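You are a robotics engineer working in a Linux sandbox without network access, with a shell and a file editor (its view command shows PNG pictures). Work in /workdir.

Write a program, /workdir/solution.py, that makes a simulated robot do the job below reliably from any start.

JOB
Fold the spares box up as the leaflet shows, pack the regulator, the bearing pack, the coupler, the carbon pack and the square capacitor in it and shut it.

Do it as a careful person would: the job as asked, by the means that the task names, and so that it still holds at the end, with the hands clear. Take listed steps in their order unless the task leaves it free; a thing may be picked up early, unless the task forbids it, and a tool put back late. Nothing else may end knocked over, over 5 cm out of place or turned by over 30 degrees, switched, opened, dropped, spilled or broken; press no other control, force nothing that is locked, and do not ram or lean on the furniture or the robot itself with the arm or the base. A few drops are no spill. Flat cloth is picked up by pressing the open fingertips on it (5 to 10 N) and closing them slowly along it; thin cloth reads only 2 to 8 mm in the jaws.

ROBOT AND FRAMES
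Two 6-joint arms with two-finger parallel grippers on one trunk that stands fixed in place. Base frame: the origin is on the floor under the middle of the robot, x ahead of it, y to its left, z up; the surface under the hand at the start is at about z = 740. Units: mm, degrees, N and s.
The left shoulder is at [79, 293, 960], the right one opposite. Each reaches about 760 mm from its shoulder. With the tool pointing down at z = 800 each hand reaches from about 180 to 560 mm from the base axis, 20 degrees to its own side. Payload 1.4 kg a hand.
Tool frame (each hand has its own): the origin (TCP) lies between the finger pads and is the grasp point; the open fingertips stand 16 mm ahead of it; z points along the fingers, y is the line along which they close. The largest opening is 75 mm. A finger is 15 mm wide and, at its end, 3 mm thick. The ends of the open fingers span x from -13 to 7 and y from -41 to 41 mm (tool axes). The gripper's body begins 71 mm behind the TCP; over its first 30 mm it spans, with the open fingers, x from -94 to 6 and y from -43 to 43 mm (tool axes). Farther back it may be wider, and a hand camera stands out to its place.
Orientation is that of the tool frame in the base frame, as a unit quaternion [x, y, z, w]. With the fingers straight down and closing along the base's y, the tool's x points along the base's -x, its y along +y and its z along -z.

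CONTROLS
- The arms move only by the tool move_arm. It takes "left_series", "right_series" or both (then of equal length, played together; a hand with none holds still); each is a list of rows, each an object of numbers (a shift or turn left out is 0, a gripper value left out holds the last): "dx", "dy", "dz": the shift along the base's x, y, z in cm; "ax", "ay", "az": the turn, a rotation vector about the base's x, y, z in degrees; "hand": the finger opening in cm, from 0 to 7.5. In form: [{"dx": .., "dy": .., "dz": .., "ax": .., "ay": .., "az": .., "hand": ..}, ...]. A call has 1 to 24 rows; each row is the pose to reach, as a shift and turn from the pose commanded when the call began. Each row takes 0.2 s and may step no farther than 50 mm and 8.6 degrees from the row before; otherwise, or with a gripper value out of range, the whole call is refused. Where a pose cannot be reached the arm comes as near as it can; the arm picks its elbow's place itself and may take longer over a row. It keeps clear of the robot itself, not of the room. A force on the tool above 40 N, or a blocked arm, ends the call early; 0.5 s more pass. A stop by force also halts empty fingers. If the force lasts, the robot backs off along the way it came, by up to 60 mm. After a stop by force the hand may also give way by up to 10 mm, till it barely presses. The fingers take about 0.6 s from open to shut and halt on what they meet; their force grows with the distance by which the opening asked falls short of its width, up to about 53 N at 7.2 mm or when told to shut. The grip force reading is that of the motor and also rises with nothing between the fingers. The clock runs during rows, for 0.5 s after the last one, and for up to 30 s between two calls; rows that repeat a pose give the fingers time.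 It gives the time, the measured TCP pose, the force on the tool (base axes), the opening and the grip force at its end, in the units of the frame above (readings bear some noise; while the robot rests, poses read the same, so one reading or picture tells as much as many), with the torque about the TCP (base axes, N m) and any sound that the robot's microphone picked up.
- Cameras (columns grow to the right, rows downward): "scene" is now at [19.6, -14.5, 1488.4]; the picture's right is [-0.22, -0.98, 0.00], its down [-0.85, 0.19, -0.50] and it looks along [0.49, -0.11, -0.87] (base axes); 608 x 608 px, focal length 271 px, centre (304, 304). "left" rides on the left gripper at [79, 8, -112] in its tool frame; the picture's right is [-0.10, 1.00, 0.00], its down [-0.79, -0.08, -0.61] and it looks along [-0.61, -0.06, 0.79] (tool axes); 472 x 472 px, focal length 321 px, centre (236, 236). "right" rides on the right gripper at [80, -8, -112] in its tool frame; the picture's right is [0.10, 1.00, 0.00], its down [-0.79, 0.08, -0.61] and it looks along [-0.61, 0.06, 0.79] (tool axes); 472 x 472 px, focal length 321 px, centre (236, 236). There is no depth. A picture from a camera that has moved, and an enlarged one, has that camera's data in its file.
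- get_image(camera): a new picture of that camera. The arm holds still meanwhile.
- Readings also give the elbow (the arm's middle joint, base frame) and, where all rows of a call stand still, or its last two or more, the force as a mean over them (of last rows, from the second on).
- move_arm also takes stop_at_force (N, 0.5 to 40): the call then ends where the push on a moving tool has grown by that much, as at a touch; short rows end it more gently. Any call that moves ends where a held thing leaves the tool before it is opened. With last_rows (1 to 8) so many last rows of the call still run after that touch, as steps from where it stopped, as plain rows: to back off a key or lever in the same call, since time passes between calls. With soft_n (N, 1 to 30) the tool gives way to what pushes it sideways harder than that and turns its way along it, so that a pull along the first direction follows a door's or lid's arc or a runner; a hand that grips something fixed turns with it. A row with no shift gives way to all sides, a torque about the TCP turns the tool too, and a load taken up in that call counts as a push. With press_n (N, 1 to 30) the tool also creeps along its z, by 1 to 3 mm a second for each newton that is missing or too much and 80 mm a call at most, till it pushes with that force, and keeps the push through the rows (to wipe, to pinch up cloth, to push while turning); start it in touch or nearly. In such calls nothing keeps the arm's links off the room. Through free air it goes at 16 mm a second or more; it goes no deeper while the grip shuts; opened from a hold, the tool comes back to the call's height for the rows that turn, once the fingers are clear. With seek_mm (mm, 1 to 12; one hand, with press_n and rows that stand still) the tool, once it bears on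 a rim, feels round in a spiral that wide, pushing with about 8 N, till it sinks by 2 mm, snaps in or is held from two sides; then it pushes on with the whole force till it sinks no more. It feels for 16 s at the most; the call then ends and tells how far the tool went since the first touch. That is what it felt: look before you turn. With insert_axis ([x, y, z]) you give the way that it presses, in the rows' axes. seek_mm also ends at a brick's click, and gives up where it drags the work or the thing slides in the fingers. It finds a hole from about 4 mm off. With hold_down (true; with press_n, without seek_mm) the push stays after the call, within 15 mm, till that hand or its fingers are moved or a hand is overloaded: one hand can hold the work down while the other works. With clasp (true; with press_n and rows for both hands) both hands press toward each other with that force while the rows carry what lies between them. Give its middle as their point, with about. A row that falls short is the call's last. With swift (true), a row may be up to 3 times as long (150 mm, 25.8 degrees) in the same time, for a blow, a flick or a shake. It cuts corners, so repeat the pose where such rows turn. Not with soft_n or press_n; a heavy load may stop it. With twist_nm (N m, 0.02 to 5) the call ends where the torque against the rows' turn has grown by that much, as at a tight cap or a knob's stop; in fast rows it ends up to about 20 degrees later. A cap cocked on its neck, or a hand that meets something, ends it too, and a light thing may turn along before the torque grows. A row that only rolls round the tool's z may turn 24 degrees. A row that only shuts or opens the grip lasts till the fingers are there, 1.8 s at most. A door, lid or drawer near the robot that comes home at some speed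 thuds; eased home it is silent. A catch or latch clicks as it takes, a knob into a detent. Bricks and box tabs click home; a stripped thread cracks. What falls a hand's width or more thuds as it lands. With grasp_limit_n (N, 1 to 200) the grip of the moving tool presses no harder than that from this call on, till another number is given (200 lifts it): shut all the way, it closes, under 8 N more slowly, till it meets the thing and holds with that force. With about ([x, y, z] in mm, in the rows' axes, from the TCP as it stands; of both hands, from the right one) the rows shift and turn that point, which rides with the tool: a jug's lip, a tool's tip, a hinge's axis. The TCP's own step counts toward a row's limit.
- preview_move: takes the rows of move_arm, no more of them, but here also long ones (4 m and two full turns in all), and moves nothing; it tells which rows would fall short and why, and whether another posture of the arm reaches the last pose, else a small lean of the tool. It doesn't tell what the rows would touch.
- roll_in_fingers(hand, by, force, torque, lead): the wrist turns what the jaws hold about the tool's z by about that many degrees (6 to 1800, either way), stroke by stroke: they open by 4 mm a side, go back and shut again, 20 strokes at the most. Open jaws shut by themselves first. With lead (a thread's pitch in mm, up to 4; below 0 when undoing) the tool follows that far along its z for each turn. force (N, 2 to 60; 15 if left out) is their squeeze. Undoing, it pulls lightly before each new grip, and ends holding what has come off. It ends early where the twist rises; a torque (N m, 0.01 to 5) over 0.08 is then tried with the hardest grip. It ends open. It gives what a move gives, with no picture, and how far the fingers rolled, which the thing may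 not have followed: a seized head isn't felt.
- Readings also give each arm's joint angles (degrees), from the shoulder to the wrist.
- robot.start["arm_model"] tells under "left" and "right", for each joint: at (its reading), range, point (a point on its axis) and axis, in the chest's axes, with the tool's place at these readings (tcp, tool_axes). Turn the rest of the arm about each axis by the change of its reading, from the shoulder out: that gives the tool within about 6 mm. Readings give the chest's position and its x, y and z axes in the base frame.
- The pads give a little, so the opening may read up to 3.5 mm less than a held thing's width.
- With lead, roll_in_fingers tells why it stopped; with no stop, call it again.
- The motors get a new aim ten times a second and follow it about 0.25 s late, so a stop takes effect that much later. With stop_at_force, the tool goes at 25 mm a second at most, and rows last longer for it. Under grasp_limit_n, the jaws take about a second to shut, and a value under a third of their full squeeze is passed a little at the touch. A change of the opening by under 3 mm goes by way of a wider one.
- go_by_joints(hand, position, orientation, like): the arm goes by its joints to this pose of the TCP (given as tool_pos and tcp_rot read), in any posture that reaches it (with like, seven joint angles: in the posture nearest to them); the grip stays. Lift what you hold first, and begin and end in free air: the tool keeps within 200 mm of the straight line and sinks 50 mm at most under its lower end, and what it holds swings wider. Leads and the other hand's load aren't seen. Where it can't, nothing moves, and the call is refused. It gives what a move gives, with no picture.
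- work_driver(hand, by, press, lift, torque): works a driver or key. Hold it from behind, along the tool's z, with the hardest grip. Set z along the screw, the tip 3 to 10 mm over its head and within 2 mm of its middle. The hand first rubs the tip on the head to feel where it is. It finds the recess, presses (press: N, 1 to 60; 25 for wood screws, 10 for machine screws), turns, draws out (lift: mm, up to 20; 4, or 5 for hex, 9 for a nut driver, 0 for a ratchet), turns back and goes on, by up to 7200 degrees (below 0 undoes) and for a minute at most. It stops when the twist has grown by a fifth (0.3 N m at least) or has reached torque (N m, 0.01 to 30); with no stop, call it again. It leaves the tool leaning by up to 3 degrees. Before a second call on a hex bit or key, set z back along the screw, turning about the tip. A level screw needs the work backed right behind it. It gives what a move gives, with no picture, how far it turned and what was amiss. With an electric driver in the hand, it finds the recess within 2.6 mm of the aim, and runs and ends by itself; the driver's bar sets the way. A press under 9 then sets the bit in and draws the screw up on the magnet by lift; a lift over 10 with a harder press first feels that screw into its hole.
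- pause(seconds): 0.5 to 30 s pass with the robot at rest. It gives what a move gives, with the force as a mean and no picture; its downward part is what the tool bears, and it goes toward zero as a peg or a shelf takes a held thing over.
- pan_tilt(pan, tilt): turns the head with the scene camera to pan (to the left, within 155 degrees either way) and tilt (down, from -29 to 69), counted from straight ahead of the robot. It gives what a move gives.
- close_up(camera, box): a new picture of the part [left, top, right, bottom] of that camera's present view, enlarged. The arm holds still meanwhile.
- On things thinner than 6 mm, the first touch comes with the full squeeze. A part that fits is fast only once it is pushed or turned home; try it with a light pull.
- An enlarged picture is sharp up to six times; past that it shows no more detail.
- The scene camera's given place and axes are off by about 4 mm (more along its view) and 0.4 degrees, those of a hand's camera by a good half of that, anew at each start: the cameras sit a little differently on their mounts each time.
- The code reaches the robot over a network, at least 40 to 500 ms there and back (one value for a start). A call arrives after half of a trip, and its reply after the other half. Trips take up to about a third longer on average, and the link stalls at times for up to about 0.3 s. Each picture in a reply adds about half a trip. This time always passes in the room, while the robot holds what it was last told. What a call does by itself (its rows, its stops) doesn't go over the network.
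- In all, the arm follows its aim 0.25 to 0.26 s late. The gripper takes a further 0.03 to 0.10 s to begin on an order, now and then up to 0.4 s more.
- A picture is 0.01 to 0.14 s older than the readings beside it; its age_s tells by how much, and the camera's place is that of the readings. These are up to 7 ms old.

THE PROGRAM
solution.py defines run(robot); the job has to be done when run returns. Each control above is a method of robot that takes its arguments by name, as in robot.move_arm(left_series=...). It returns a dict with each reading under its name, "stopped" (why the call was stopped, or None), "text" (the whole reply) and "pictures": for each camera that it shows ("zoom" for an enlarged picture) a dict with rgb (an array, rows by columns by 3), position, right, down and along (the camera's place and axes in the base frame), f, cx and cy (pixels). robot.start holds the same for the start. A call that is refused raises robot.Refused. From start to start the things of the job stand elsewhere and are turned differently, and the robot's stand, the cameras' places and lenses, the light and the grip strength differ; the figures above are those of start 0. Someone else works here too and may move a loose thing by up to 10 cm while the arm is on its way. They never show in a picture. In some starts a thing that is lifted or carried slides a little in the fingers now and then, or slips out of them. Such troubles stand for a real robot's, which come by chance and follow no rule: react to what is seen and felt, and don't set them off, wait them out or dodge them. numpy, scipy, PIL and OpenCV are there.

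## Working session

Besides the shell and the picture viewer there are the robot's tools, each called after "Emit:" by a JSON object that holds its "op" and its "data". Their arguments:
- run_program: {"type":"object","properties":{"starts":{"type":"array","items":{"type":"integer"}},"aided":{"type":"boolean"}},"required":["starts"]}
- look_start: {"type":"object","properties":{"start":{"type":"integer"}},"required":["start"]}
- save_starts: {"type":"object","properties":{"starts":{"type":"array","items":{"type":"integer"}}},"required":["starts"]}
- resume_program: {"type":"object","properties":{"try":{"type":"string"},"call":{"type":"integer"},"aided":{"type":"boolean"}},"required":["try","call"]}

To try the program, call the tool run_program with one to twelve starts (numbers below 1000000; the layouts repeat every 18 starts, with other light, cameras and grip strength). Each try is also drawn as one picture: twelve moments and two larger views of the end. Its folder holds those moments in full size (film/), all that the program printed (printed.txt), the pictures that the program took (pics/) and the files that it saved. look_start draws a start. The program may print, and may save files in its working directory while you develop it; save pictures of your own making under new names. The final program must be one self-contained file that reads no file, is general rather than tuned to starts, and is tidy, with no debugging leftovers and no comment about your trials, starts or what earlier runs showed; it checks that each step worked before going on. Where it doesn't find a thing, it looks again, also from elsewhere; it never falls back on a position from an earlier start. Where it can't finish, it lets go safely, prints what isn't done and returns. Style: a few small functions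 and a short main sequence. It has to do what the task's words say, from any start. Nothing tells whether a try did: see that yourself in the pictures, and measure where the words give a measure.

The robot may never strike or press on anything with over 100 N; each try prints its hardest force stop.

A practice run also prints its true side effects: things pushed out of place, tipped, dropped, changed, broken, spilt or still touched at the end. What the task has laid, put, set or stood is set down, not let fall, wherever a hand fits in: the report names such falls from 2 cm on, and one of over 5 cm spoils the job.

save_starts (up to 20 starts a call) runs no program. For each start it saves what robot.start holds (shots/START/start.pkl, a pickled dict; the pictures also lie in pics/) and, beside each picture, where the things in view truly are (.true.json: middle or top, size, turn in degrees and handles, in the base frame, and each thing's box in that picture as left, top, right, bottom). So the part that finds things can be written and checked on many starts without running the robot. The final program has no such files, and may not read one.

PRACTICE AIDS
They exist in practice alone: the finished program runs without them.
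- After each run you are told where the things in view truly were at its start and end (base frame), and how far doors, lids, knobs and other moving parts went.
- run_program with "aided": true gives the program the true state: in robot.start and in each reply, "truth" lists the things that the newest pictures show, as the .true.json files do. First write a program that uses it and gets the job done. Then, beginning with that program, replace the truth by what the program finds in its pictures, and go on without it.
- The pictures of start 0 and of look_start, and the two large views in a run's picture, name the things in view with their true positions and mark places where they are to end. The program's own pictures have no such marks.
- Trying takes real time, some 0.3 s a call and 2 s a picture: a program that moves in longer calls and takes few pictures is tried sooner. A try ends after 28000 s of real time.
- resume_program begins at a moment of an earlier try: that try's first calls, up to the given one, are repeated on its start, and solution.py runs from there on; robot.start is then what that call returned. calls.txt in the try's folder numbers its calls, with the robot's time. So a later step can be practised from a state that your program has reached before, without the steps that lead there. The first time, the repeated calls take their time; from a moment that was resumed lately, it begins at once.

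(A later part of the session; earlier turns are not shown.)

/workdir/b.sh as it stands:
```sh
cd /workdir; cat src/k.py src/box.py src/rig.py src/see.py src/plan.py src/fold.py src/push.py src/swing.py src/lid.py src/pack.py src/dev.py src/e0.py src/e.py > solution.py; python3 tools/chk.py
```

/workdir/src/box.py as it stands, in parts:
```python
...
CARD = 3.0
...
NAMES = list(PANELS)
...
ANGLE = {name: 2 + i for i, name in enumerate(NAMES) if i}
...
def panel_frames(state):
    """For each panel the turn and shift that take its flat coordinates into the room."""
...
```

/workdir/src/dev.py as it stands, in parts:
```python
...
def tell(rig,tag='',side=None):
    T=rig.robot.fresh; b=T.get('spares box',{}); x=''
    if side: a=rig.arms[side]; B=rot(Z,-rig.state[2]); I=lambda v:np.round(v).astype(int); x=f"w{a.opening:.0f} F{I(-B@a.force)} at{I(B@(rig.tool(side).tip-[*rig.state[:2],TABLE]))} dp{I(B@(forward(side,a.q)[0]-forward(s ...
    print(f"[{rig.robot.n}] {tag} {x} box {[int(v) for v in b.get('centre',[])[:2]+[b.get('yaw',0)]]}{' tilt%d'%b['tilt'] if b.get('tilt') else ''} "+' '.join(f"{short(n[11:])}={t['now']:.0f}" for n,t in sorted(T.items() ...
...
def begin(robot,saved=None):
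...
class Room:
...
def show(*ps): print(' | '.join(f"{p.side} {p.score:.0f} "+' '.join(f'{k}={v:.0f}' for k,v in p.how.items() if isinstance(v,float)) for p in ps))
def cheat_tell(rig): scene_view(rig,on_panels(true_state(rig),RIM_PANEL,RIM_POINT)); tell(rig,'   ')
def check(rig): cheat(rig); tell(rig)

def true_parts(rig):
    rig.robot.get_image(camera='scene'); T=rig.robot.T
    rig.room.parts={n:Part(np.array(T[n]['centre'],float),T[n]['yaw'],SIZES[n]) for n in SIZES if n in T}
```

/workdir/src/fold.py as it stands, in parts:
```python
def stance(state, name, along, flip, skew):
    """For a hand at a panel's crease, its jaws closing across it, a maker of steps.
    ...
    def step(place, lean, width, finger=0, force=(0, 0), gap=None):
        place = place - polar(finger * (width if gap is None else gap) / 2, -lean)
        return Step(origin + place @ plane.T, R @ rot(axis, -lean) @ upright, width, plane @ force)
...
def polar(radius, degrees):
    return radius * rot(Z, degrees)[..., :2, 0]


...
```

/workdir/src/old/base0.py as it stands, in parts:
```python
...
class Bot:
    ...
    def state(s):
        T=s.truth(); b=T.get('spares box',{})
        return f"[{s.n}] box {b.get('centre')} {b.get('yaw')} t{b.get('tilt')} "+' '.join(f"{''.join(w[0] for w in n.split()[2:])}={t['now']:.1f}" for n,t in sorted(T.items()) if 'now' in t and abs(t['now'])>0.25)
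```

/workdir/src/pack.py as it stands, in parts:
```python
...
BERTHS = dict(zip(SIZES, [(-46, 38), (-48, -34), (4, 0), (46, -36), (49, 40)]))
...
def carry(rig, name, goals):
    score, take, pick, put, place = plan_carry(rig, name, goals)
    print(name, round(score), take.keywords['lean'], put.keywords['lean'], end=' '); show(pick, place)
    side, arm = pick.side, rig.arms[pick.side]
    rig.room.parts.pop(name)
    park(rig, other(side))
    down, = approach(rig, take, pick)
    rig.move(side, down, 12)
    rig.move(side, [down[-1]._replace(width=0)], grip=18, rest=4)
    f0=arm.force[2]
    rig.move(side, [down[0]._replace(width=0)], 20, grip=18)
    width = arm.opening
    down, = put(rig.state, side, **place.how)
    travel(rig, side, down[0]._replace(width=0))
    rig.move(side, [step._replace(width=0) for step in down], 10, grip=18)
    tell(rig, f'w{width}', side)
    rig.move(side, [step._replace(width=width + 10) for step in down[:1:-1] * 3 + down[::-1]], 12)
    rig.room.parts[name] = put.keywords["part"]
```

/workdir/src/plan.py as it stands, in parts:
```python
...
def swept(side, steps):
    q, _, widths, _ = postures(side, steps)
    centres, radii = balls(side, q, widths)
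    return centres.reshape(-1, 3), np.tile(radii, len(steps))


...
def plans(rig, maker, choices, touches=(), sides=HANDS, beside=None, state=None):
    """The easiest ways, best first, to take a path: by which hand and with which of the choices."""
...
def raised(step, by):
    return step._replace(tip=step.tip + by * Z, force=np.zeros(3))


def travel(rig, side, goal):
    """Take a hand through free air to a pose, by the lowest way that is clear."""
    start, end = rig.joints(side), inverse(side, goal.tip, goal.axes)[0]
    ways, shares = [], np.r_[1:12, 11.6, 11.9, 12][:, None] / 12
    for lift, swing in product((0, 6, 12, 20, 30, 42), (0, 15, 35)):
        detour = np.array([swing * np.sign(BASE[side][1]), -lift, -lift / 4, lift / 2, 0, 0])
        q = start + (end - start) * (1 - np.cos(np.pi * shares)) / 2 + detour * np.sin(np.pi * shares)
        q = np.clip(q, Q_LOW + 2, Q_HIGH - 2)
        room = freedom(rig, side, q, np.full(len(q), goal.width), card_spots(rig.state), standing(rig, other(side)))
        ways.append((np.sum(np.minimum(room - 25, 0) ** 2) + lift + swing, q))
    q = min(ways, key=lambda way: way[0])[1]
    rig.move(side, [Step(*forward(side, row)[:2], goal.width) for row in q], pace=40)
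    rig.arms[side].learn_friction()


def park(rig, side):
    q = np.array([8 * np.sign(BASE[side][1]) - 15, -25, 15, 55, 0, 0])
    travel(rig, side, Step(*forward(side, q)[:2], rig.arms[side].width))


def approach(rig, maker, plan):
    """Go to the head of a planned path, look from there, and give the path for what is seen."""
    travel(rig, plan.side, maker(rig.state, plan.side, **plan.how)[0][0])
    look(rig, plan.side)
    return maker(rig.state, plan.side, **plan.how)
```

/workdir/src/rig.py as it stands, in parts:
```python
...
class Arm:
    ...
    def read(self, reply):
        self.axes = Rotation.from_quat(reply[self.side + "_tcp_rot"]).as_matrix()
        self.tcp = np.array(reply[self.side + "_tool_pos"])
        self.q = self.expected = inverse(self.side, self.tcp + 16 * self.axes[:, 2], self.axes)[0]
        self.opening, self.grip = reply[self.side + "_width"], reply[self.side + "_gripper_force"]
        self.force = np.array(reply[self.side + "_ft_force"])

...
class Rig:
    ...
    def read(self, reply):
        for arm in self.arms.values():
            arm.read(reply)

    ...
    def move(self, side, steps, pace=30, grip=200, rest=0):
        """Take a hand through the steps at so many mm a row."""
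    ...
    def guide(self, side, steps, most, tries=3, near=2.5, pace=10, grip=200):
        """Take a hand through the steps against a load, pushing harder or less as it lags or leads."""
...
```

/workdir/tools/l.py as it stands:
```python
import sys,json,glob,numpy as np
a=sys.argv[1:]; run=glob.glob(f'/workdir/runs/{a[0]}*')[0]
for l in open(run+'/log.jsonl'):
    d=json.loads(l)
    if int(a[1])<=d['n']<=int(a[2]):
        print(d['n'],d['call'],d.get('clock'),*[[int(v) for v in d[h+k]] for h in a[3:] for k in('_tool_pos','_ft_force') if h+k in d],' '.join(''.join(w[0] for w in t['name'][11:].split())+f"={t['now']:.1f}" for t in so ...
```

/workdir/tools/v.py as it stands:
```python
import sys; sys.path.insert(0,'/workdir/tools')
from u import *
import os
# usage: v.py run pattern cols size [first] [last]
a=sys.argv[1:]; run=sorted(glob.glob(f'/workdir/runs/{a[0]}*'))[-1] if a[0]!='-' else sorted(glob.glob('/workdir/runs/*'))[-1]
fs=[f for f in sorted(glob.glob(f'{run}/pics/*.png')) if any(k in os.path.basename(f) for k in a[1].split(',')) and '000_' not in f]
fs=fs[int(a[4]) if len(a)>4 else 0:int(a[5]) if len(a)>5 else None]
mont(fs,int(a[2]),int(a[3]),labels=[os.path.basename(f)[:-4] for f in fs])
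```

Emit:
{"op": "resume_program", "data": {"try": "056_start12", "call": 430, "aided": true}}

```text
start 12: the program ran to its end; ended at 1436 s after 95 calls; force stops 0; side effects: none; picture: runs/061_start12/film.png
truly, at the start (base frame, mm): spares box middle [421.0, -156.0, 741.0], turned 153.0 degrees; regulator middle [669.0, -109.0, 756.0], turned -48.0 degrees; spares box inside top [420.0, -157.0, 743.0], turned 153.0 degrees; bearing pack middle [592.0, 174.0, 749.0], turned 11.0 degrees; coupler middle [712.0, -67.0, 750.0], turned 134.0 degrees; carbon pack middle [556.0, 54.0, 750.0], turned 9.0 degrees; square capacitor middle [629.0, 18.0, 757.0], turned -178.0 degrees; spares box back wall middle [373.0, -250.0, 741.0], turned to -0.0 degrees (shut 90.0, open 0.0); spares box left back ear middle [476.0, -302.0, 741.0], turned to 0.0 degrees (shut 90.0, open 0.0); spares box lid middle [327.0, -339.0, 741.0], turned to 0.0 degrees (shut 90.0, open 0.0); spares box right back ear middle [270.0, -197.0, 741.0], turned to 0.0 degrees (shut 90.0, open 0.0); spares box left side middle [524.0, -209.0, 741.0], turned to 0.0 degrees (shut 90.0, open 0.0); spares box right side middle [318.0, -103.0, 741.0], turned to 0.0 degrees (shut 90.0, open 0.0); spares box left lid wing middle [419.0, -390.0, 741.0], turned to 0.0 degrees (shut 90.0, open 0.0); spares box right lid wing middle [232.0, -294.0, 741.0], turned to 0.0 degrees (shut 90.0, open 0.0); spares box front wall middle [469.0, -62.0, 741.0], turned to -0.0 degrees (shut 90.0, open 0.0)
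truly, at the end (base frame, mm): spares box middle [449.0, -63.0, 741.0], turned 168.0 degrees; regulator middle [637.0, -44.0, 756.0], turned -49.0 degrees; spares box inside top [449.0, -64.0, 743.0], turned 168.0 degrees; bearing pack middle [502.0, -38.0, 752.0], turned -5.0 degrees; coupler middle [442.0, -64.0, 753.0], turned 99.0 degrees; carbon pack middle [570.0, 69.0, 750.0], turned -7.0 degrees; square capacitor middle [392.0, -94.0, 760.0], turned 159.0 degrees; spares box lid flap middle [391.0, -332.0, 835.0], turned to 44.9 degrees (shut 90.0, open 0.0); spares box right lid wing middle [323.0, -233.0, 807.0], turned to 89.7 degrees (shut 90.0, open 0.0); spares box lid middle [408.0, -255.0, 788.0], turned to -1.4 degrees (shut 90.0, open 0.0); spares box left lid wing middle [494.0, -270.0, 807.0], turned to 87.6 degrees (shut 90.0, open 0.0); yellow pole coil middle [207.0, -580.0, 755.0], turned -140.0 degrees; leaflet middle [619.0, -464.0, 873.0], turned -150.0 degrees; spares box wall top middle [466.0, 14.0, 790.0], turned to 80.9 degrees (shut 90.0, open 0.0); red pole coil middle [270.0, -643.0, 755.0], turned -144.0 degrees; spares box front wall middle [467.0, 17.0, 766.0], turned to 89.5 degrees (shut 90.0, open 0.0)
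truly, parts that move: spares box back wall turns from 90 (shut) to 0 (open) degrees: -0 at the start, -0 to 23 on the way, 23 at the end; spares box left back ear turns from 90 (shut) to 0 (open) degrees: 0 at the start, 0 to 88.1 on the way, 83.5 at the end; spares box lid turns from 90 (shut) to 0 (open) degrees: 0 at the start, -2.8 to 0 on the way, -1.4 at the end; spares box right back ear turns from 90 (shut) to 0 (open) degrees: 0 at the start, 0 to 88.6 on the way, 88.3 at the end; spares box left side turns from 90 (shut) to 0 (open) degrees: 0 at the start, 0 to 90 on the way, 89.8 at the end; spares box right side turns from 90 (shut) to 0 (open) degrees: 0 at the start, 0 to 90.3 on the way, 90.1 at the end; spares box left lid wing turns from 90 (shut) to 0 (open) degrees: 0 at the start, 0 to 146.9 on the way, 87.6 at the end; spares box right lid wing turns from 90 (shut) to 0 (open) degrees: 0 at the start, 0 to 151 on the way, 89.7 at the end
[432]   box [424, -18, 176] bw=22 lbe=88 llw=41 ls=90 l=-2 lf=45 rbe=88 rlw=90 rs=90 wt=81
right 19 along=-15 flip=0 skew=0
miss -2.3 miss -2.7 miss 4.8 miss 3.2 [441] cmdw 19 g0 w20 F[ -3  -1 -13] at[-65 209   9] dp[-4  5  1] box [420, -22, 174] tilt22 iw=98 llw=114 l=0
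[444]       box [421, -16, 174] llw=66 l=-1
right 19 along=-15 flip=0 skew=0
miss -1.9 miss -1.5 [451] cmdw 25 g2 w25 F[ -1   0 -10] at[-53 211  11] dp[-5  4  1] box [419, -20, 171] tilt22 llw=128 l=0
[454]       box [420, -14, 171] llw=75 l=-1
right 19 along=-15 flip=0 skew=0
miss -3.1 miss 1.9 miss 1.6 [462] cmdw 25 g0 w25 F[-2  0 -9] at[-54 208  11] dp[-3  3  1] box [419, -21, 171] tilt22 llw=147 l=0
[465]       box [420, -14, 171] llw=88 l=-1
left 20 along=0 flip=180 skew=0
[472]   box [448, -63, 168] fw=90
regulator 4 43 43 right 10 turn=82 | right 13 turn=262
[482] w11.7 w0 F[ 1 -1 -4] at[-44  33  16] dp[ 3  1 -3] box [448, -63, 168] tilt2 
bearing pack 6 30 30 left 20 turn=0 | left 9 turn=188
[491] w39.3 w39 F[ 1  1 -3] at[-52 -34  16] dp[1 1 3] box [448, -64, 168] 
coupler -7 52 52 right -3 turn=240 | right 18 turn=172
[501] w38.7 w39 F[-1 -1 -6] at[ 0  3 14] dp[ 3  2 -1] box [449, -64, 168] bw=23
carbon pack 6 30 30 left 18 turn=8 | left 9 turn=98
[510] w22.1 w0 F[ 1  0 -4] at[ 48 -31  13] dp[3 0 0] box [450, -63, 168] 
square capacitor 3 52 52 left 7 turn=172 | left 10 turn=172
[519] w19.5 w19 F[-1  0 -7] at[41 42 26] dp[-1  1  5] box [450, -63, 168] 
[524]   box [449, -63, 168] 
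regulator [-179.9  -57.7   14.5] -49.0
bearing pack [-46.6 -35.5  10.5] -5.0
coupler [ 6.6  2.4 11.5] 99.0
carbon pack [ -90.9 -154.3    8.5] -7.0
square capacitor [49.3 42.2 18.5] 159.0
```

```bash
cd /workdir && python3 - <<'EOF'
import json
for l in open('/workdir/runs/061_start12/log.jsonl'):
    d=json.loads(l)
    for h,n,r in(('right','regulator',(476,481)),('left','carbon pack',(503,509))):
      if r[0]<=d['n']<=r[1]:
        t=[t for t in d.get('truth',[]) if t['name']==n]
        print(d['n'],d['call'],d.get(h+'_tool_pos'),d.get(h+'_width'),d.get(h+'_gripper_force'),d.get('stopped'),[(x['centre'],x['yaw']) for x in t])
EOF
python3 tools/v.py 061 left,right 3 400 4 9
```

```text
476 move_arm [657.7, -106.5, 837.4] 68.9 0.0 None [([641.0, -53.0, 756.0], -47.0)]
477 get_image None None None None [([638.0, -47.0, 756.0], -47.0)]
478 move_arm [657.5, -109.1, 754.2] 68.9 0.1 None [([637.0, -44.0, 756.0], -49.0)]
479 move_arm [659.7, -108.8, 753.9] 46.8 0.1 None [([637.0, -44.0, 756.0], -49.0)]
480 move_arm [662.0, -108.9, 836.3] 11.7 0.0 None [([637.0, -44.0, 756.0], -49.0)]
481 move_arm [479.4, -114.0, 841.6] 0.0 0.1 None [([637.0, -44.0, 756.0], -49.0)]
503 move_arm [330.9, 264.3, 1097.1] 49.1 0.1 None [([570.0, 69.0, 750.0], -7.0)]
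504 move_arm [561.8, 69.5, 848.5] 74.9 0.1 None [([570.0, 69.0, 750.0], -7.0)]
505 get_image None None None None [([570.0, 69.0, 750.0], -7.0)]
506 move_arm [562.4, 69.4, 763.7] 74.9 0.1 None [([570.0, 69.0, 750.0], -7.0)]
507 move_arm [567.3, 68.3, 766.2] 52.3 0.1 None [([570.0, 69.0, 750.0], -7.0)]
508 move_arm [563.6, 69.5, 843.5] 22.1 0.1 None [([570.0, 69.0, 750.0], -7.0)]
509 move_arm [407.4, -13.1, 847.6] 0.0 40.0 None [([570.0, 69.0, 750.0], -7.0)]
```

View /workdir/view/a.png

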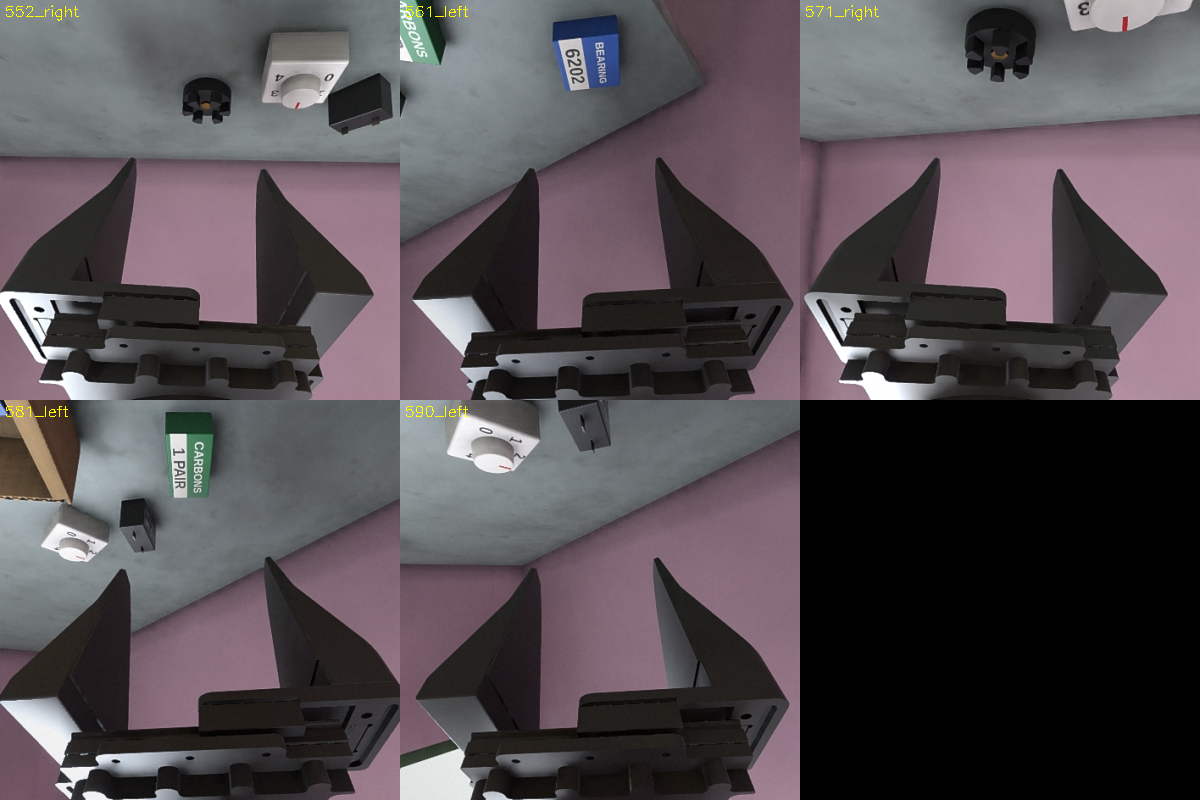

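```bash
cd /workdir && cat > src/lid.py <<'EOF'


def clamp_path(state, side, **how):
    """Take the tray by its double front wall."""
    at = stance(state, "front wall", **how)
    return [at((-3, 90), 0, 40), at((-3, 26), 0, 40), at((-3, 26), 0, 0)], [at((-1, 26), 0, 20), at((-1, 60), 0, 20), at((60, 80), 0, 20)]


def lid_path(state, side, **how):
    """Shut fingers come from behind the lid's edge, raise the back wall by it, and bring the lid over and down."""
    at, walls = stance(state, "back wall", **how), np.linspace(state[ANGLE["back wall"]], 90, 6)

    def on_lid(wall, lid):
        face = max(wall + lid, 72)
        tip = polar(48, wall) + polar(153, wall + lid) - polar(np.interp(lid, (30, 60), (30, 42)), face) + polar(3, face - 90)
        return at(tip, 26, 0, force=polar(1.6, face + 90))
    start = polar(201, walls[0]) + (14, -28)
    return ([at(start + (0, 90), 26, 0), at(start, 26, 0)],
            [on_lid(*angles) for angles in [*zip(walls, np.linspace(0, 10, 6)), (90, 22), (90, 34)]],
            [on_lid(90, lid) for lid in (46, 58, 68)], [on_lid(90, lid) for lid in (75, 81)],
            [on_lid(90, 86), on_lid(90, 91)._replace(force=-8 * Z)])


def tuck_path(state, side, **how):
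    """Shut fingers turn the lid flap in under the half shut lid, and keep it clear of the front wall."""
    at, hinge = stance(state, "front wall", **how), polar(153, 22) + (-163, 48)
    arc = [hinge + polar(30, 22 - angle) + polar(3, 112 - angle) for angle in (20, 45, 65, 85, 102)]
    return [at((40, 125), 30, 0)], [at(tip, 30, 0) for tip in arc + [(-15, 57)]], [at((10, 68), 30, 0), at((60, 110), 30, 0)]


LID_PUSHES = dict(along=(-40, 0, 40), flip=(0, 180), skew=(0, 15, -15, 30, -30))
CLAMPS = dict(along=(-60, 0, 60), flip=(0, 180), skew=(0, 15, -15, 30, -30, 40, -40))
EOF
python3 - <<'EOF'
s=open('/workdir/src/pack.py').read()
s=s.replace("grip=18, rest=4)","grip=25, rest=14)").replace("grip=18","grip=25")
s=s.replace("    travel(rig, side, down[0]._replace(width=0))","    travel(rig, side, down[0]._replace(width=0))")
open('/workdir/src/pack.py','w').write(s)
EOF
cat > src/e.py <<'EOF'
def run(robot):
    rig=begin(robot,('061',525)); rig.room=Room(625,(615,-35),(690,380))
    try:
        for n in ('regulator','carbon pack'):
            true_parts(rig); R,t=panel_frames(rig.state)['floor']
            carry(rig,n,[t+R@(*BERTHS[n],CARD/2)])
        park(rig,'left'); park(rig,'right'); true_parts(rig); check(rig); R,t=panel_frames(rig.state)['floor']
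        for n,p in rig.room.parts.items(): print(n,(p.centre-t)@R,p.yaw)
        shut(rig)
    except Trouble as e: print(e)
def shut(rig):
        work=plans(rig,lid_path,LID_PUSHES,NAMES,['right'])[0]; P=lid_path(rig.state,'right',**work.how)
        c,r=swept('right',P[1]); hold=plans(rig,clamp_path,CLAMPS,NAMES,['left'],(c,r+5))[0]
        c,r=swept('right',P[2][-1:]+P[3]); tuck=plans(rig,tuck_path,LID_PUSHES,NAMES,['left'],(c,r+5))[0]
        show(work,hold,tuck)
        take,drop=approach(rig,clamp_path,hold); rig.move('left',take,12,grip=25,rest=6); tell(rig,'held','left')
        a,b,c,d,e=approach(rig,lid_path,work); rig.move('right',a,15)
        rig.move('right',b,10); tell(rig,'up','right')
        cheat_tell(rig)
        rig.move('left',drop,8); cheat_tell(rig)
        rig.move('right',c[:2],8); tell(rig,'down','right'); check(rig)
        a,b,c,d,e=lid_path(rig.state,'right',**work.how)
        rig.guide('right',c[2:],6)
        f,g,h=tuck_path(rig.state,'left',**tuck.how); rig.move('left',f,15); rig.robot.get_image(camera='left')
        for s in g[1:]: rig.move('left',[s],8); tell(rig,'tuck','left')
        rig.robot.get_image(camera='left'); cheat_tell(rig)
        rig.guide('right',d,6); rig.robot.get_image(camera='left'); cheat_tell(rig)
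        rig.move('left',h,12);  tell(rig,'off','left')
        rig.move('right',e,8,rest=5); tell(rig,'press','right'); rig.robot.get_image(camera='left'); cheat_tell(rig)
        rig.robot.pause(seconds=10); rig.move('right',[raised(e[-1],0),raised(e[-1],130)],12); rig.robot.get_image(camera='left'); check(rig)
        for k in range(2): rig.robot.pause(seconds=20); check(rig)
EOF
sh b.sh
```

```text
(no output)
```

Emit:
{"op": "resume_program", "data": {"try": "061_start12", "call": 525, "aided": true}}

```text
start 12: the program ran to its end; ended at 1627 s after 68 calls; force stops 0; side effects: none; picture: runs/062_start12/film.png
truly, at the start (base frame, mm): spares box middle [421.0, -156.0, 741.0], turned 153.0 degrees; regulator middle [669.0, -109.0, 756.0], turned -48.0 degrees; spares box inside top [420.0, -157.0, 743.0], turned 153.0 degrees; bearing pack middle [592.0, 174.0, 749.0], turned 11.0 degrees; coupler middle [712.0, -67.0, 750.0], turned 134.0 degrees; carbon pack middle [556.0, 54.0, 750.0], turned 9.0 degrees; square capacitor middle [629.0, 18.0, 757.0], turned -178.0 degrees; spares box back wall middle [373.0, -250.0, 741.0], turned to -0.0 degrees (shut 90.0, open 0.0); spares box left back ear middle [476.0, -302.0, 741.0], turned to 0.0 degrees (shut 90.0, open 0.0); spares box lid middle [327.0, -339.0, 741.0], turned to 0.0 degrees (shut 90.0, open 0.0); spares box right back ear middle [270.0, -197.0, 741.0], turned to 0.0 degrees (shut 90.0, open 0.0); spares box left side middle [524.0, -209.0, 741.0], turned to 0.0 degrees (shut 90.0, open 0.0); spares box right side middle [318.0, -103.0, 741.0], turned to 0.0 degrees (shut 90.0, open 0.0); spares box left lid wing middle [419.0, -390.0, 741.0], turned to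 0.0 degrees (shut 90.0, open 0.0); spares box right lid wing middle [232.0, -294.0, 741.0], turned to 0.0 degrees (shut 90.0, open 0.0); spares box front wall middle [469.0, -62.0, 741.0], turned to -0.0 degrees (shut 90.0, open 0.0)
truly, at the end (base frame, mm): spares box middle [451.0, -64.0, 741.0], turned 167.0 degrees; regulator middle [484.0, -101.0, 759.0], turned -10.0 degrees; spares box inside top [450.0, -66.0, 743.0], turned 167.0 degrees; bearing pack middle [503.0, -40.0, 752.0], turned -5.0 degrees; coupler middle [444.0, -69.0, 753.0], turned 98.0 degrees; carbon pack middle [408.0, -19.0, 753.0], turned -103.0 degrees; square capacitor middle [392.0, -95.0, 760.0], turned 158.0 degrees; spares box wall top middle [468.0, 12.0, 790.0], turned to 82.0 degrees (shut 90.0, open 0.0); spares box front wall middle [468.0, 15.0, 766.0], turned to 89.5 degrees (shut 90.0, open 0.0); spares box inner wall middle [467.0, 8.0, 767.0], turned to 97.1 degrees (shut 90.0, open 0.0); spares box right side middle [361.0, -45.0, 766.0], turned to 90.0 degrees (shut 90.0, open 0.0); spares box left side middle [540.0, -85.0, 766.0], turned to 89.5 degrees (shut 90.0, open 0.0); spares box right back ear middle [370.0, -128.0, 765.0], turned to 88.3 degrees (shut 90.0, open 0.0); spares box left back ear middle [496.0, -161.0, 766.0], turned to 77.8 degrees (shut 90.0, open 0.0); spares box back wall middle [428.0, -167.0, 747.0], turned to 14.3 degrees (shut 90.0, open 0.0); spares box lid middle [406.0, -263.0, 768.0], turned to -3.0 degrees (shut 90.0, open 0.0)
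truly, parts that move: spares box back wall turns from 90 (shut) to 0 (open) degrees: -0 at the start, -0 to 23 on the way, 14.3 at the end; spares box left back ear turns from 90 (shut) to 0 (open) degrees: 0 at the start, 0 to 87.9 on the way, 77.8 at the end; spares box lid turns from 90 (shut) to 0 (open) degrees: 0 at the start, -3.1 to 0 on the way, -3 at the end; spares box right back ear turns from 90 (shut) to 0 (open) degrees: 0 at the start, 0 to 88.5 on the way, 88.3 at the end; spares box left side turns from 90 (shut) to 0 (open) degrees: 0 at the start, 0 to 90 on the way, 89.5 at the end; spares box right side turns from 90 (shut) to 0 (open) degrees: 0 at the start, 0 to 90.2 on the way, 90 at the end; spares box left lid wing turns from 90 (shut) to 0 (open) degrees: 0 at the start, 0 to 146.9 on the way, 87.6 at the end; spares box right lid wing turns from 90 (shut) to 0 (open) degrees: 0 at the start, 0 to 90 on the way, 89.7 at the end
regulator 0 52 52 right 5 turn=82 | right 10 turn=270
[534] w43.7 w44 F[ 0  0 -7] at[-45  29  23] dp[ 1 -2  3] box [449, -63, 168] bw=11 fw=90 iw=98 lbe=78 lfe=90 ls=90 l=-3 rs=90 wt=81
carbon pack 6 30 30 left 18 turn=8 | left 9 turn=90
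[544] w26.8 w27 F[ 1  0 -5] at[ 48 -32  14] dp[2 0 2] box [451, -64, 168] bw=13 rlw=90
[549]   box [451, -64, 168] llw=88 lf=45 rbe=88
regulator [-39.8  28.4  17.5] -10.0
bearing pack [-45.7 -35.3  10.5] -5.0
coupler [ 6.6  2.4 11.5] 99.0
carbon pack [ 51.4 -35.1  11.5] -102.0
square capacitor [50.3 42.4 18.5] 158.0
right 20 along=0 flip=180 skew=0 | left 17 along=0 flip=0 skew=-15 | left 19 along=-40 flip=0 skew=0
[552] held w9 F[ 1  0 -4] at[  3 -80  24] dp[ 3 -1 -5] box [451, -64, 167] lbe=77
[557] up w0 F[-10  -7   2] at[  2  12 149] dp[ 2 -4 -3] box [451, -64, 167] bw=14
[558]      box [451, -64, 167] 
[560]      box [451, -64, 167] iw=97 wt=82
[561] down w0 F[-1 -2 -3] at[  4 -11 104] dp[ 4  1 -7] box [451, -64, 167] 
[562]   box [451, -64, 167] 
[565] g41 ff[0 1 2] w0 F[0 1 5] at[ -2 -22  95] dp[-2 -2  1] box [451, -64, 167] 
[568] tuck w0 F[ 1  1 -5] at[ 42 -90  96] dp[ 2 -1 -2] box [451, -64, 167] 
[569] tuck w0 F[ 1  2 -3] at[ 41 -86  88] dp[ 1 -2  0] box [451, -64, 167] 
[570] tuck w0 F[-1  2 -4] at[ 37 -78  83] dp[-3 -1  2] box [451, -64, 167] 
[571] tuck w0 F[-14   3   0] at[ 39 -69  79] dp[-1  0  1] box [451, -64, 167] 
[572] tuck w0 F[ 1  1 -3] at[ 42 -68  57] dp[ 2 -2 -1] box [451, -64, 167] 
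[574]      box [451, -64, 167] rfe=90
[577] g40 ff[0 1 1] w0 F[4 2 4] at[  0 -27  83] dp[ 0 -2  2] box [451, -64, 167] 
[579] g40 ff[0 0 1] w0 F[ 3  1 -1] at[  0 -27  69] dp[ 0  0 -1] box [451, -64, 167] 
[581]      box [451, -64, 167] 
[582] off w0 F[-2 -1  5] at[  38 -143  110] dp[-2 -1 -2] box [451, -64, 167] 
[583] press w0 F[ 2  1 -7] at[ 11 -20  29] dp[ 11  10 -21] box [451, -64, 167] 
[585]      box [451, -64, 167] 
[589]   box [451, -64, 167] 
[591]   box [451, -64, 167] 
[593]   box [451, -64, 167]
```

```bash
cd /workdir
python3 - <<'EOF'
s=open('/workdir/src/lid.py').read()
a=s.index("    def on_lid"); b=s.index("            [on_lid(*angles)")
s=s[:a]+'''    def on_lid(wall, lid, gap=3):
        lean = np.interp(wall, (35, 75), (42, 26))
        face = max(wall + lid, 98 - lean)
        tip = polar(48, wall) + polar(153, wall + lid) - polar(np.interp(lid, (30, 60), (32, 42)), face)
        return at(tip + polar(gap, face - 90), lean, 0, force=polar(1.6, face + 90))
    start = raised(on_lid(walls[0], -2, 18), 10)
    return ([raised(on_lid(walls[0], -2, 40), 100), raised(on_lid(walls[0], -2, 40), 30), start],
'''+s[b:]
open('/workdir/src/lid.py','w').write(s)
s=open('/workdir/src/e.py').read()
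s=s.replace("('regulator','carbon pack')","('carbon pack',)")
open('/workdir/src/e.py','w').write(s)
EOF
sh b.sh
```

```text
(no output)
```

Emit:
{"op": "resume_program", "data": {"try": "061_start12", "call": 525, "aided": true}}

```text
start 12: the program ran to its end; ended at 1597 s after 58 calls; force stops 0; side effects: none; picture: runs/063_start12/film.png
truly, at the start (base frame, mm): spares box middle [421.0, -156.0, 741.0], turned 153.0 degrees; regulator middle [669.0, -109.0, 756.0], turned -48.0 degrees; spares box inside top [420.0, -157.0, 743.0], turned 153.0 degrees; bearing pack middle [592.0, 174.0, 749.0], turned 11.0 degrees; coupler middle [712.0, -67.0, 750.0], turned 134.0 degrees; carbon pack middle [556.0, 54.0, 750.0], turned 9.0 degrees; square capacitor middle [629.0, 18.0, 757.0], turned -178.0 degrees; spares box back wall middle [373.0, -250.0, 741.0], turned to -0.0 degrees (shut 90.0, open 0.0); spares box left back ear middle [476.0, -302.0, 741.0], turned to 0.0 degrees (shut 90.0, open 0.0); spares box lid middle [327.0, -339.0, 741.0], turned to 0.0 degrees (shut 90.0, open 0.0); spares box right back ear middle [270.0, -197.0, 741.0], turned to 0.0 degrees (shut 90.0, open 0.0); spares box left side middle [524.0, -209.0, 741.0], turned to 0.0 degrees (shut 90.0, open 0.0); spares box right side middle [318.0, -103.0, 741.0], turned to 0.0 degrees (shut 90.0, open 0.0); spares box left lid wing middle [419.0, -390.0, 741.0], turned to 0.0 degrees (shut 90.0, open 0.0); spares box right lid wing middle [232.0, -294.0, 741.0], turned to 0.0 degrees (shut 90.0, open 0.0); spares box front wall middle [469.0, -62.0, 741.0], turned to -0.0 degrees (shut 90.0, open 0.0)
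truly, at the end (base frame, mm): spares box middle [449.0, -63.0, 741.0], turned 168.0 degrees; regulator middle [637.0, -44.0, 756.0], turned -49.0 degrees; spares box inside top [449.0, -65.0, 743.0], turned 168.0 degrees; bearing pack middle [502.0, -39.0, 752.0], turned -5.0 degrees; coupler middle [442.0, -65.0, 753.0], turned 99.0 degrees; carbon pack middle [407.0, -23.0, 753.0], turned -93.0 degrees; square capacitor middle [392.0, -94.0, 760.0], turned 159.0 degrees; spares box wall top middle [466.0, 14.0, 790.0], turned to 82.1 degrees (shut 90.0, open 0.0); spares box front wall middle [467.0, 17.0, 766.0], turned to 89.5 degrees (shut 90.0, open 0.0); spares box inner wall middle [465.0, 10.0, 767.0], turned to 96.9 degrees (shut 90.0, open 0.0); spares box right side middle [360.0, -44.0, 766.0], turned to 90.0 degrees (shut 90.0, open 0.0); spares box right back ear middle [370.0, -127.0, 765.0], turned to 88.3 degrees (shut 90.0, open 0.0); spares box left side middle [539.0, -83.0, 766.0], turned to 89.8 degrees (shut 90.0, open 0.0); spares box left back ear middle [495.0, -156.0, 766.0], turned to 83.5 degrees (shut 90.0, open 0.0); spares box back wall middle [427.0, -165.0, 749.0], turned to 18.0 degrees (shut 90.0, open 0.0); spares box right lid wing middle [322.0, -240.0, 795.0], turned to 89.7 degrees (shut 90.0, open 0.0)
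truly, parts that move: spares box back wall turns from 90 (shut) to 0 (open) degrees: -0 at the start, -0 to 23 on the way, 18 at the end; spares box left back ear turns from 90 (shut) to 0 (open) degrees: 0 at the start, 0 to 83.5 on the way, 83.5 at the end; spares box lid turns from 90 (shut) to 0 (open) degrees: 0 at the start, -4.1 to 0 on the way, -4.1 at the end; spares box right back ear turns from 90 (shut) to 0 (open) degrees: 0 at the start, 0 to 88.3 on the way, 88.3 at the end; spares box left side turns from 90 (shut) to 0 (open) degrees: 0 at the start, 0 to 89.8 on the way, 89.8 at the end; spares box right side turns from 90 (shut) to 0 (open) degrees: 0 at the start, 0 to 90.1 on the way, 90 at the end; spares box left lid wing turns from 90 (shut) to 0 (open) degrees: 0 at the start, 0 to 87.6 on the way, 87.6 at the end; spares box right lid wing turns from 90 (shut) to 0 (open) degrees: 0 at the start, 0 to 89.7 on the way, 89.7 at the end
carbon pack 6 30 30 left 18 turn=8 | left 9 turn=98
[534] w27.0 w27 F[ 1  0 -4] at[ 49 -32  12] dp[ 3  0 -1] box [449, -63, 168] bw=23 fw=90 iw=98 lbe=84 ls=90 l=-1 rlw=90 rs=90 wt=81
[539]   box [449, -63, 168] llw=88 lf=45
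regulator [-179.9  -57.7   14.5] -49.0
bearing pack [-46.6 -35.5  10.5] -5.0
coupler [ 6.6  2.4 11.5] 99.0
carbon pack [ 49.4 -30.4  11.5] -94.0
square capacitor [49.3 42.2 18.5] 159.0
right 19 along=40 flip=180 skew=0 | left 19 along=-60 flip=0 skew=0 | left 19 along=-40 flip=0 skew=0
[542] held w9 F[ 1 -1 -4] at[ 63 -80  23] dp[ 3 -1 -5] box [449, -63, 168] rbe=88 rfe=90 wt=82
[547] up w0 F[-7 -6  0] at[ 41  14 148] dp[ 1 -3 -2] box [449, -63, 168] bw=18
[548]      box [449, -63, 168] 
[550]      box [449, -63, 168] iw=97
[551] down w0 F[-2 -2 -3] at[ 43 -10 104] dp[ 3  1 -7] box [449, -63, 168] 
[552]   box [449, -63, 168] 
[555] g43 ff[0 1 1] w0 F[1 1 6] at[ 39 -21  93] dp[-1 -1 -1] box [449, -63, 168] 
[558] tuck w0 F[ 1  0 -3] at[ 41 -89  97] dp[ 1  0 -1] box [449, -63, 168] 
[559] tuck w0 F[ 0  1 -4] at[ 42 -84  88] dp[2 0 0] box [449, -63, 168] 
[560] tuck w0 F[-5  1 -2] at[ 39 -75  83] dp[-1  1  2] box [449, -63, 168] 
[561] tuck w0 F[-11   3   0] at[ 42 -68  76] dp[ 2  0 -2] box [449, -63, 168] 
[562] tuck w0 F[ 1  1 -4] at[ 42 -68  58] dp[ 2 -1 -1] box [449, -63, 168] 
[564]      box [449, -63, 168] 
[567] g43 ff[0 1 1] w0 F[4 3 4] at[ 38 -27  83] dp[-2 -2  2] box [449, -63, 168] 
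[569] g44 ff[0 0 0] w0 F[-8 -7 -2] at[ 39 -28  71] dp[-1  0  1] box [449, -63, 168] 
[571]      box [449, -63, 168] 
[572] off w0 F[ 1 -1  5] at[  39 -143  109] dp[-1 -1 -2] box [449, -63, 168] 
[573] press w0 F[ 0 -1 -6] at[ 50 -11  28] dp[ 10  19 -23] box [449, -63, 168] 
[575]      box [449, -63, 168] 
[579]   box [449, -63, 168] 
[581]   box [449, -63, 168] 
[583]   box [449, -63, 168]
```

```bash
cd /workdir && python3 tools/l.py 063 541 548 right; ls runs/063*/pics/*.png | sed -n 5,12p; python3 tools/v.py 063 left,right,zoom 4 400 1 5
```

```text
541 get_image None bw=23.0 fw=89.5 iw=98.1 lbe=83.5 ls=89.8 rbe=88.3 rfe=89.6 rs=90.1 wt=80.9
542 move_arm 1487.8 [317, -408, 1100] [0, 0, -2] bw=23.0 fw=89.7 iw=98.5 lbe=83.5 ls=89.8 rbe=88.3 rfe=89.6 rs=90.1 wt=82.0
543 move_arm 1493.3 [345, -343, 869] [0, 0, 3] fw=89.7 iw=98.5 lf=44.9 rbe=88.3 rfe=89.6 rlw=89.7 rs=90.1 wt=82.0
544 get_image None fw=89.7 iw=98.5 lf=44.9 rbe=88.3 rfe=89.6 rlw=89.7 rs=90.1 wt=82.0
545 move_arm 1496.7 [349, -320, 798] [1, -2, 1] fw=89.7 iw=98.5 llw=87.6 l=-4.1 lf=42.9 rfe=89.6 rlw=89.7 rs=90.1 wt=82.0
546 move_arm 1502.4 [389, -147, 921] [-7, -2, 0] bw=18.0 fw=89.7 iw=98.5 ls=89.8 rbe=88.3 rfe=89.6 rlw=89.7 rs=90.1 wt=82.0
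547 move_arm 1505.2 [403, -70, 896] [-8, -4, 0] bw=18.0 fw=89.7 iw=98.5 lbe=83.5 ls=89.8 rbe=88.3 rfe=89.6 rs=90.1 wt=82.0
548 close_up None bw=18.0 fw=89.7 iw=98.5 lbe=83.5 ls=89.8 rbe=88.3 rfe=89.6 rs=90.1 wt=82.0
runs/063_start12/pics/621_left.png
runs/063_start12/pics/624_right.png
runs/063_start12/pics/628_zoom.png
runs/063_start12/pics/630_zoom.png
runs/063_start12/pics/632_zoom.png
runs/063_start12/pics/637_left.png
runs/063_start12/pics/643_left.png
runs/063_start12/pics/644_zoom.png
```

View /workdir/view/a.png

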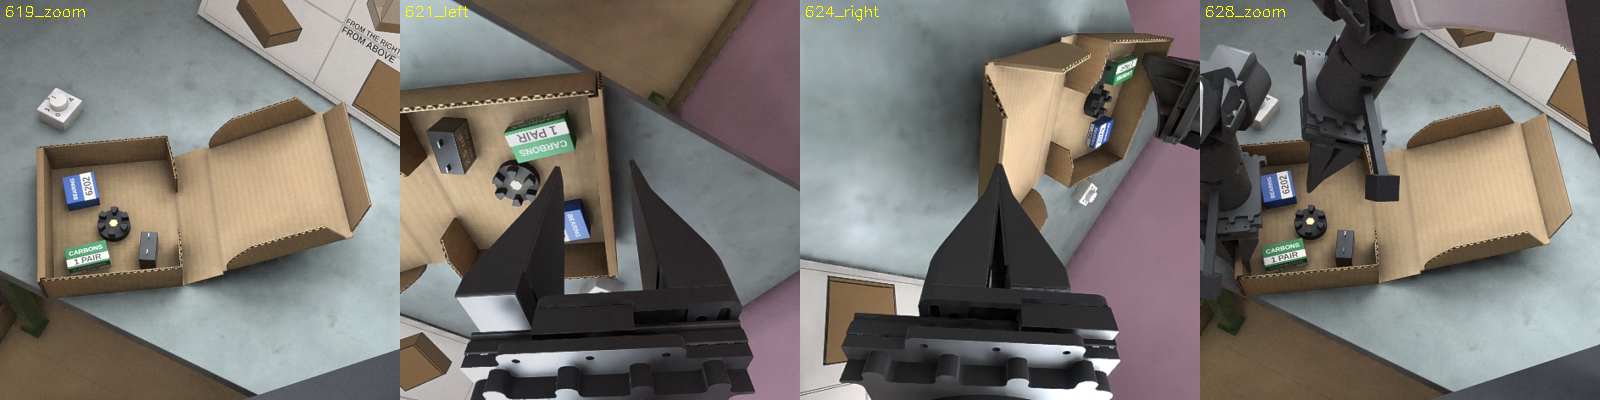

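```bash
cd /workdir && python3 - <<'EOF'
s=open('/workdir/src/lid.py').read()
s=s.replace("    start = raised(on_lid(walls[0], -2, 18), 10)\n    return ([raised(on_lid(walls[0], -2, 40), 100), raised(on_lid(walls[0], -2, 40), 30), start],","    start = on_lid(walls[0], -2, 14)\n    return ([drawn_back(start, 110), drawn_back(start, 0)],")
open('/workdir/src/lid.py','w').write(s)
s=open('/workdir/src/plan.py').read()
s=s.replace("def travel(","def drawn_back(step, by):\n    return step._replace(tip=step.tip - by * step.axes[..., 2], force=np.zeros(3))\n\n\ndef travel(")
open('/workdir/src/plan.py','w').write(s)
s=open('/workdir/src/e.py').read()
a=s.index("        for n in ('carbon"); b=s.index("        shut(rig)")
s=s[:a]+"        true_parts(rig); check(rig)\n"+s[b:]
s=s.replace("('061',525)","('063',537)")
open('/workdir/src/e.py','w').write(s)
EOF
sh b.sh; grep -n "" runs/063*/calls.txt | tail -50 | head -8
```

```text
534:534 1463.8 s move_arm
535:535 1467.0 s move_arm
536:536 1472.0 s move_arm
537:537 1475.7 s move_arm
538:538 1475.9 s get_image
539:539 1476.3 s close_up
540:540 1481.3 s move_arm
541:541 1481.6 s get_image
```

Emit:
{"op": "resume_program", "data": {"try": "063_start12", "call": 537, "aided": true}}

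```text
start 12: the program ran to its end; ended at 1595 s after 46 calls; force stops 0; side effects: spares box flap is still touched; picture: runs/064_start12/film.png
truly, at the start (base frame, mm): spares box middle [421.0, -156.0, 741.0], turned 153.0 degrees; regulator middle [669.0, -109.0, 756.0], turned -48.0 degrees; spares box inside top [420.0, -157.0, 743.0], turned 153.0 degrees; bearing pack middle [592.0, 174.0, 749.0], turned 11.0 degrees; coupler middle [712.0, -67.0, 750.0], turned 134.0 degrees; carbon pack middle [556.0, 54.0, 750.0], turned 9.0 degrees; square capacitor middle [629.0, 18.0, 757.0], turned -178.0 degrees; spares box back wall middle [373.0, -250.0, 741.0], turned to -0.0 degrees (shut 90.0, open 0.0); spares box left back ear middle [476.0, -302.0, 741.0], turned to 0.0 degrees (shut 90.0, open 0.0); spares box lid middle [327.0, -339.0, 741.0], turned to 0.0 degrees (shut 90.0, open 0.0); spares box right back ear middle [270.0, -197.0, 741.0], turned to 0.0 degrees (shut 90.0, open 0.0); spares box left side middle [524.0, -209.0, 741.0], turned to 0.0 degrees (shut 90.0, open 0.0); spares box right side middle [318.0, -103.0, 741.0], turned to 0.0 degrees (shut 90.0, open 0.0); spares box left lid wing middle [419.0, -390.0, 741.0], turned to 0.0 degrees (shut 90.0, open 0.0); spares box right lid wing middle [232.0, -294.0, 741.0], turned to 0.0 degrees (shut 90.0, open 0.0); spares box front wall middle [469.0, -62.0, 741.0], turned to -0.0 degrees (shut 90.0, open 0.0)
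truly, at the end (base frame, mm): spares box middle [456.0, -57.0, 741.0], turned 165.0 degrees; regulator middle [637.0, -44.0, 756.0], turned -49.0 degrees; spares box inside top [456.0, -59.0, 743.0], turned 165.0 degrees; bearing pack middle [510.0, -34.0, 752.0], turned -7.0 degrees; coupler middle [449.0, -58.0, 753.0], turned 96.0 degrees; carbon pack middle [416.0, -13.0, 753.0], turned -96.0 degrees; square capacitor middle [396.0, -87.0, 760.0], turned 156.0 degrees; spares box lid flap middle [464.0, -29.0, 910.0], turned to -2.9 degrees (shut 90.0, open 0.0); spares box wall top middle [476.0, 18.0, 790.0], turned to 82.4 degrees (shut 90.0, open 0.0); spares box lid middle [446.0, -94.0, 842.0], turned to 58.8 degrees (shut 90.0, open 0.0); spares box front wall middle [477.0, 22.0, 766.0], turned to 89.5 degrees (shut 90.0, open 0.0); spares box inner wall middle [475.0, 15.0, 767.0], turned to 96.7 degrees (shut 90.0, open 0.0); spares box right lid wing middle [366.0, -57.0, 831.0], turned to 89.5 degrees (shut 90.0, open 0.0); spares box left lid wing middle [535.0, -102.0, 831.0], turned to 87.5 degrees (shut 90.0, open 0.0); spares box right side middle [368.0, -34.0, 766.0], turned to 89.9 degrees (shut 90.0, open 0.0); spares box left side middle [545.0, -81.0, 766.0], turned to 89.4 degrees (shut 90.0, open 0.0)
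truly, parts that move: spares box back wall turns from 90 (shut) to 0 (open) degrees: -0 at the start, -0 to 90.5 on the way, 90.5 at the end; spares box left back ear turns from 90 (shut) to 0 (open) degrees: 0 at the start, 0 to 83.5 on the way, 83.5 at the end; spares box lid turns from 90 (shut) to 0 (open) degrees: 0 at the start, -1.4 to 92.7 on the way, 58.8 at the end; spares box right back ear turns from 90 (shut) to 0 (open) degrees: 0 at the start, 0 to 88.3 on the way, 88.3 at the end; spares box left side turns from 90 (shut) to 0 (open) degrees: 0 at the start, 0 to 89.8 on the way, 89.4 at the end; spares box right side turns from 90 (shut) to 0 (open) degrees: 0 at the start, 0 to 90.1 on the way, 89.9 at the end; spares box left lid wing turns from 90 (shut) to 0 (open) degrees: 0 at the start, 0 to 87.7 on the way, 87.5 at the end; spares box right lid wing turns from 90 (shut) to 0 (open) degrees: 0 at the start, 0 to 89.7 on the way, 89.5 at the end
[539]   box [449, -63, 168] fw=90 llw=88 l=-1 lf=45 rlw=90 wt=81
right 16 along=0 flip=180 skew=15 | left 19 along=-60 flip=0 skew=0 | left 19 along=-40 flip=0 skew=0
[542] held w9 F[ 4 -1 -4] at[ 63 -80  22] dp[ 3 -1 -6] box [449, -63, 168] bw=23 iw=98 lbe=84 ls=90 rbe=88 rfe=90 rs=90 wt=82
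[547] up w0 F[-7 -9 -3] at[  1  24 155] dp[1 7 3] box [451, -62, 167] l=30 lf=5
[548]      box [451, -62, 167] l=32 lf=-2
[550]      box [454, -56, 165] iw=97 lf=14
[551] down w0 F[ 1 -2 -6] at[ -1 -14 114] dp[-1 -3  1] box [454, -56, 165] bw=90 l=57
[552]   box [454, -56, 165] 
[555] g43 ff[0 0 0] w0 F[ 0 -2  3] at[  1 -20  94] dp[ 1  1 -2] box [454, -56, 165] l=70
[558] tuck w0 F[ 1  2 -4] at[ 42 -90  99] dp[ 2 -1  1] box [454, -57, 165] lfe=90 l=71 lf=26
[559] tuck w0 F[ 0  1 -4] at[ 41 -87  88] dp[ 1 -2  0] box [454, -57, 165] l=75
[560] tuck w0 F[ 2  3 -4] at[ 41 -79  81] dp[ 1 -3  0] box [454, -58, 165] l=79
[561] tuck w0 F[-7  2 -4] at[ 43 -71  77] dp[ 3 -2 -1] box [454, -59, 165] l=83
[562] tuck w0 F[ 1  2 -5] at[ 42 -70  58] dp[ 2 -3  0] box [454, -60, 165] l=90
[564]      box [454, -60, 165] lf=24
[567] g43 ff[0 1 2] w0 F[0 1 5] at[  0 -26  83] dp[ 0 -1  0] box [453, -60, 165] lf=23
[569] g42 ff[0 0 0] w0 F[ 1 -1 -4] at[  0 -28  72] dp[ 0 -1  1] box [453, -60, 165] lf=22
[571]      box [453, -60, 165] 
[572] off w0 F[-1 -1  6] at[  39 -143  110] dp[-1 -1 -2] box [453, -60, 165] l=86
[573] press w0 F[  0  -2 -15] at[  1 -28  56] dp[1 2 4] box [453, -60, 165] l=92 lf=-26
[575]      box [453, -60, 165] 
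[579]   box [456, -57, 165] l=59 lf=-3
[581]   box [456, -57, 165] 
[583]   box [456, -57, 165]
```

```bash
cd /workdir && python3 - <<'EOF'
s=open('/workdir/src/lid.py').read()
a=s.index("    return [at((-3, 90)"); b=s.index("\n\n\ndef lid_path")
s=s[:a]+'''    return ([at((-3, 90), 0, 40), at((-3, 29), 0, 40), at((-3, 29), 0, 0)],
            [at((2, 31), 0, 28, 1), at((2, 36), 16, 40, 1), at((2, 38), 32, 45, 1)], [at((8, 50), 32, 45, 1), at((75, 80), 30, 0)])'''+s[b:]
s=s.replace("(90, 22), (90, 34)]],\n            [on_lid(90, lid) for lid in (46, 58, 68)]","(90, 20)]],\n            [on_lid(90, lid) for lid in (32, 43)], [on_lid(90, lid) for lid in (51, 58, 68)]")
open('/workdir/src/lid.py','w').write(s)
s=open('/workdir/src/e.py').read()
s=s.replace("a,b,c,d,e=","a,b,b2,c,d,e=").replace("take,drop=","take,stop,drop=").replace("P[2][-1:]+P[3]","P[3][-1:]+P[4]")
s=s.replace("        cheat_tell(rig)\n        rig.move('left',drop,8)","        rig.move('left',stop,8); tell(rig,'stop','left'); rig.move('right',b2,8); cheat_tell(rig)\n        rig.move('left',drop,12)")
open('/workdir/src/e.py','w').write(s)
EOF
sh b.sh
```

```text
(no output)
```

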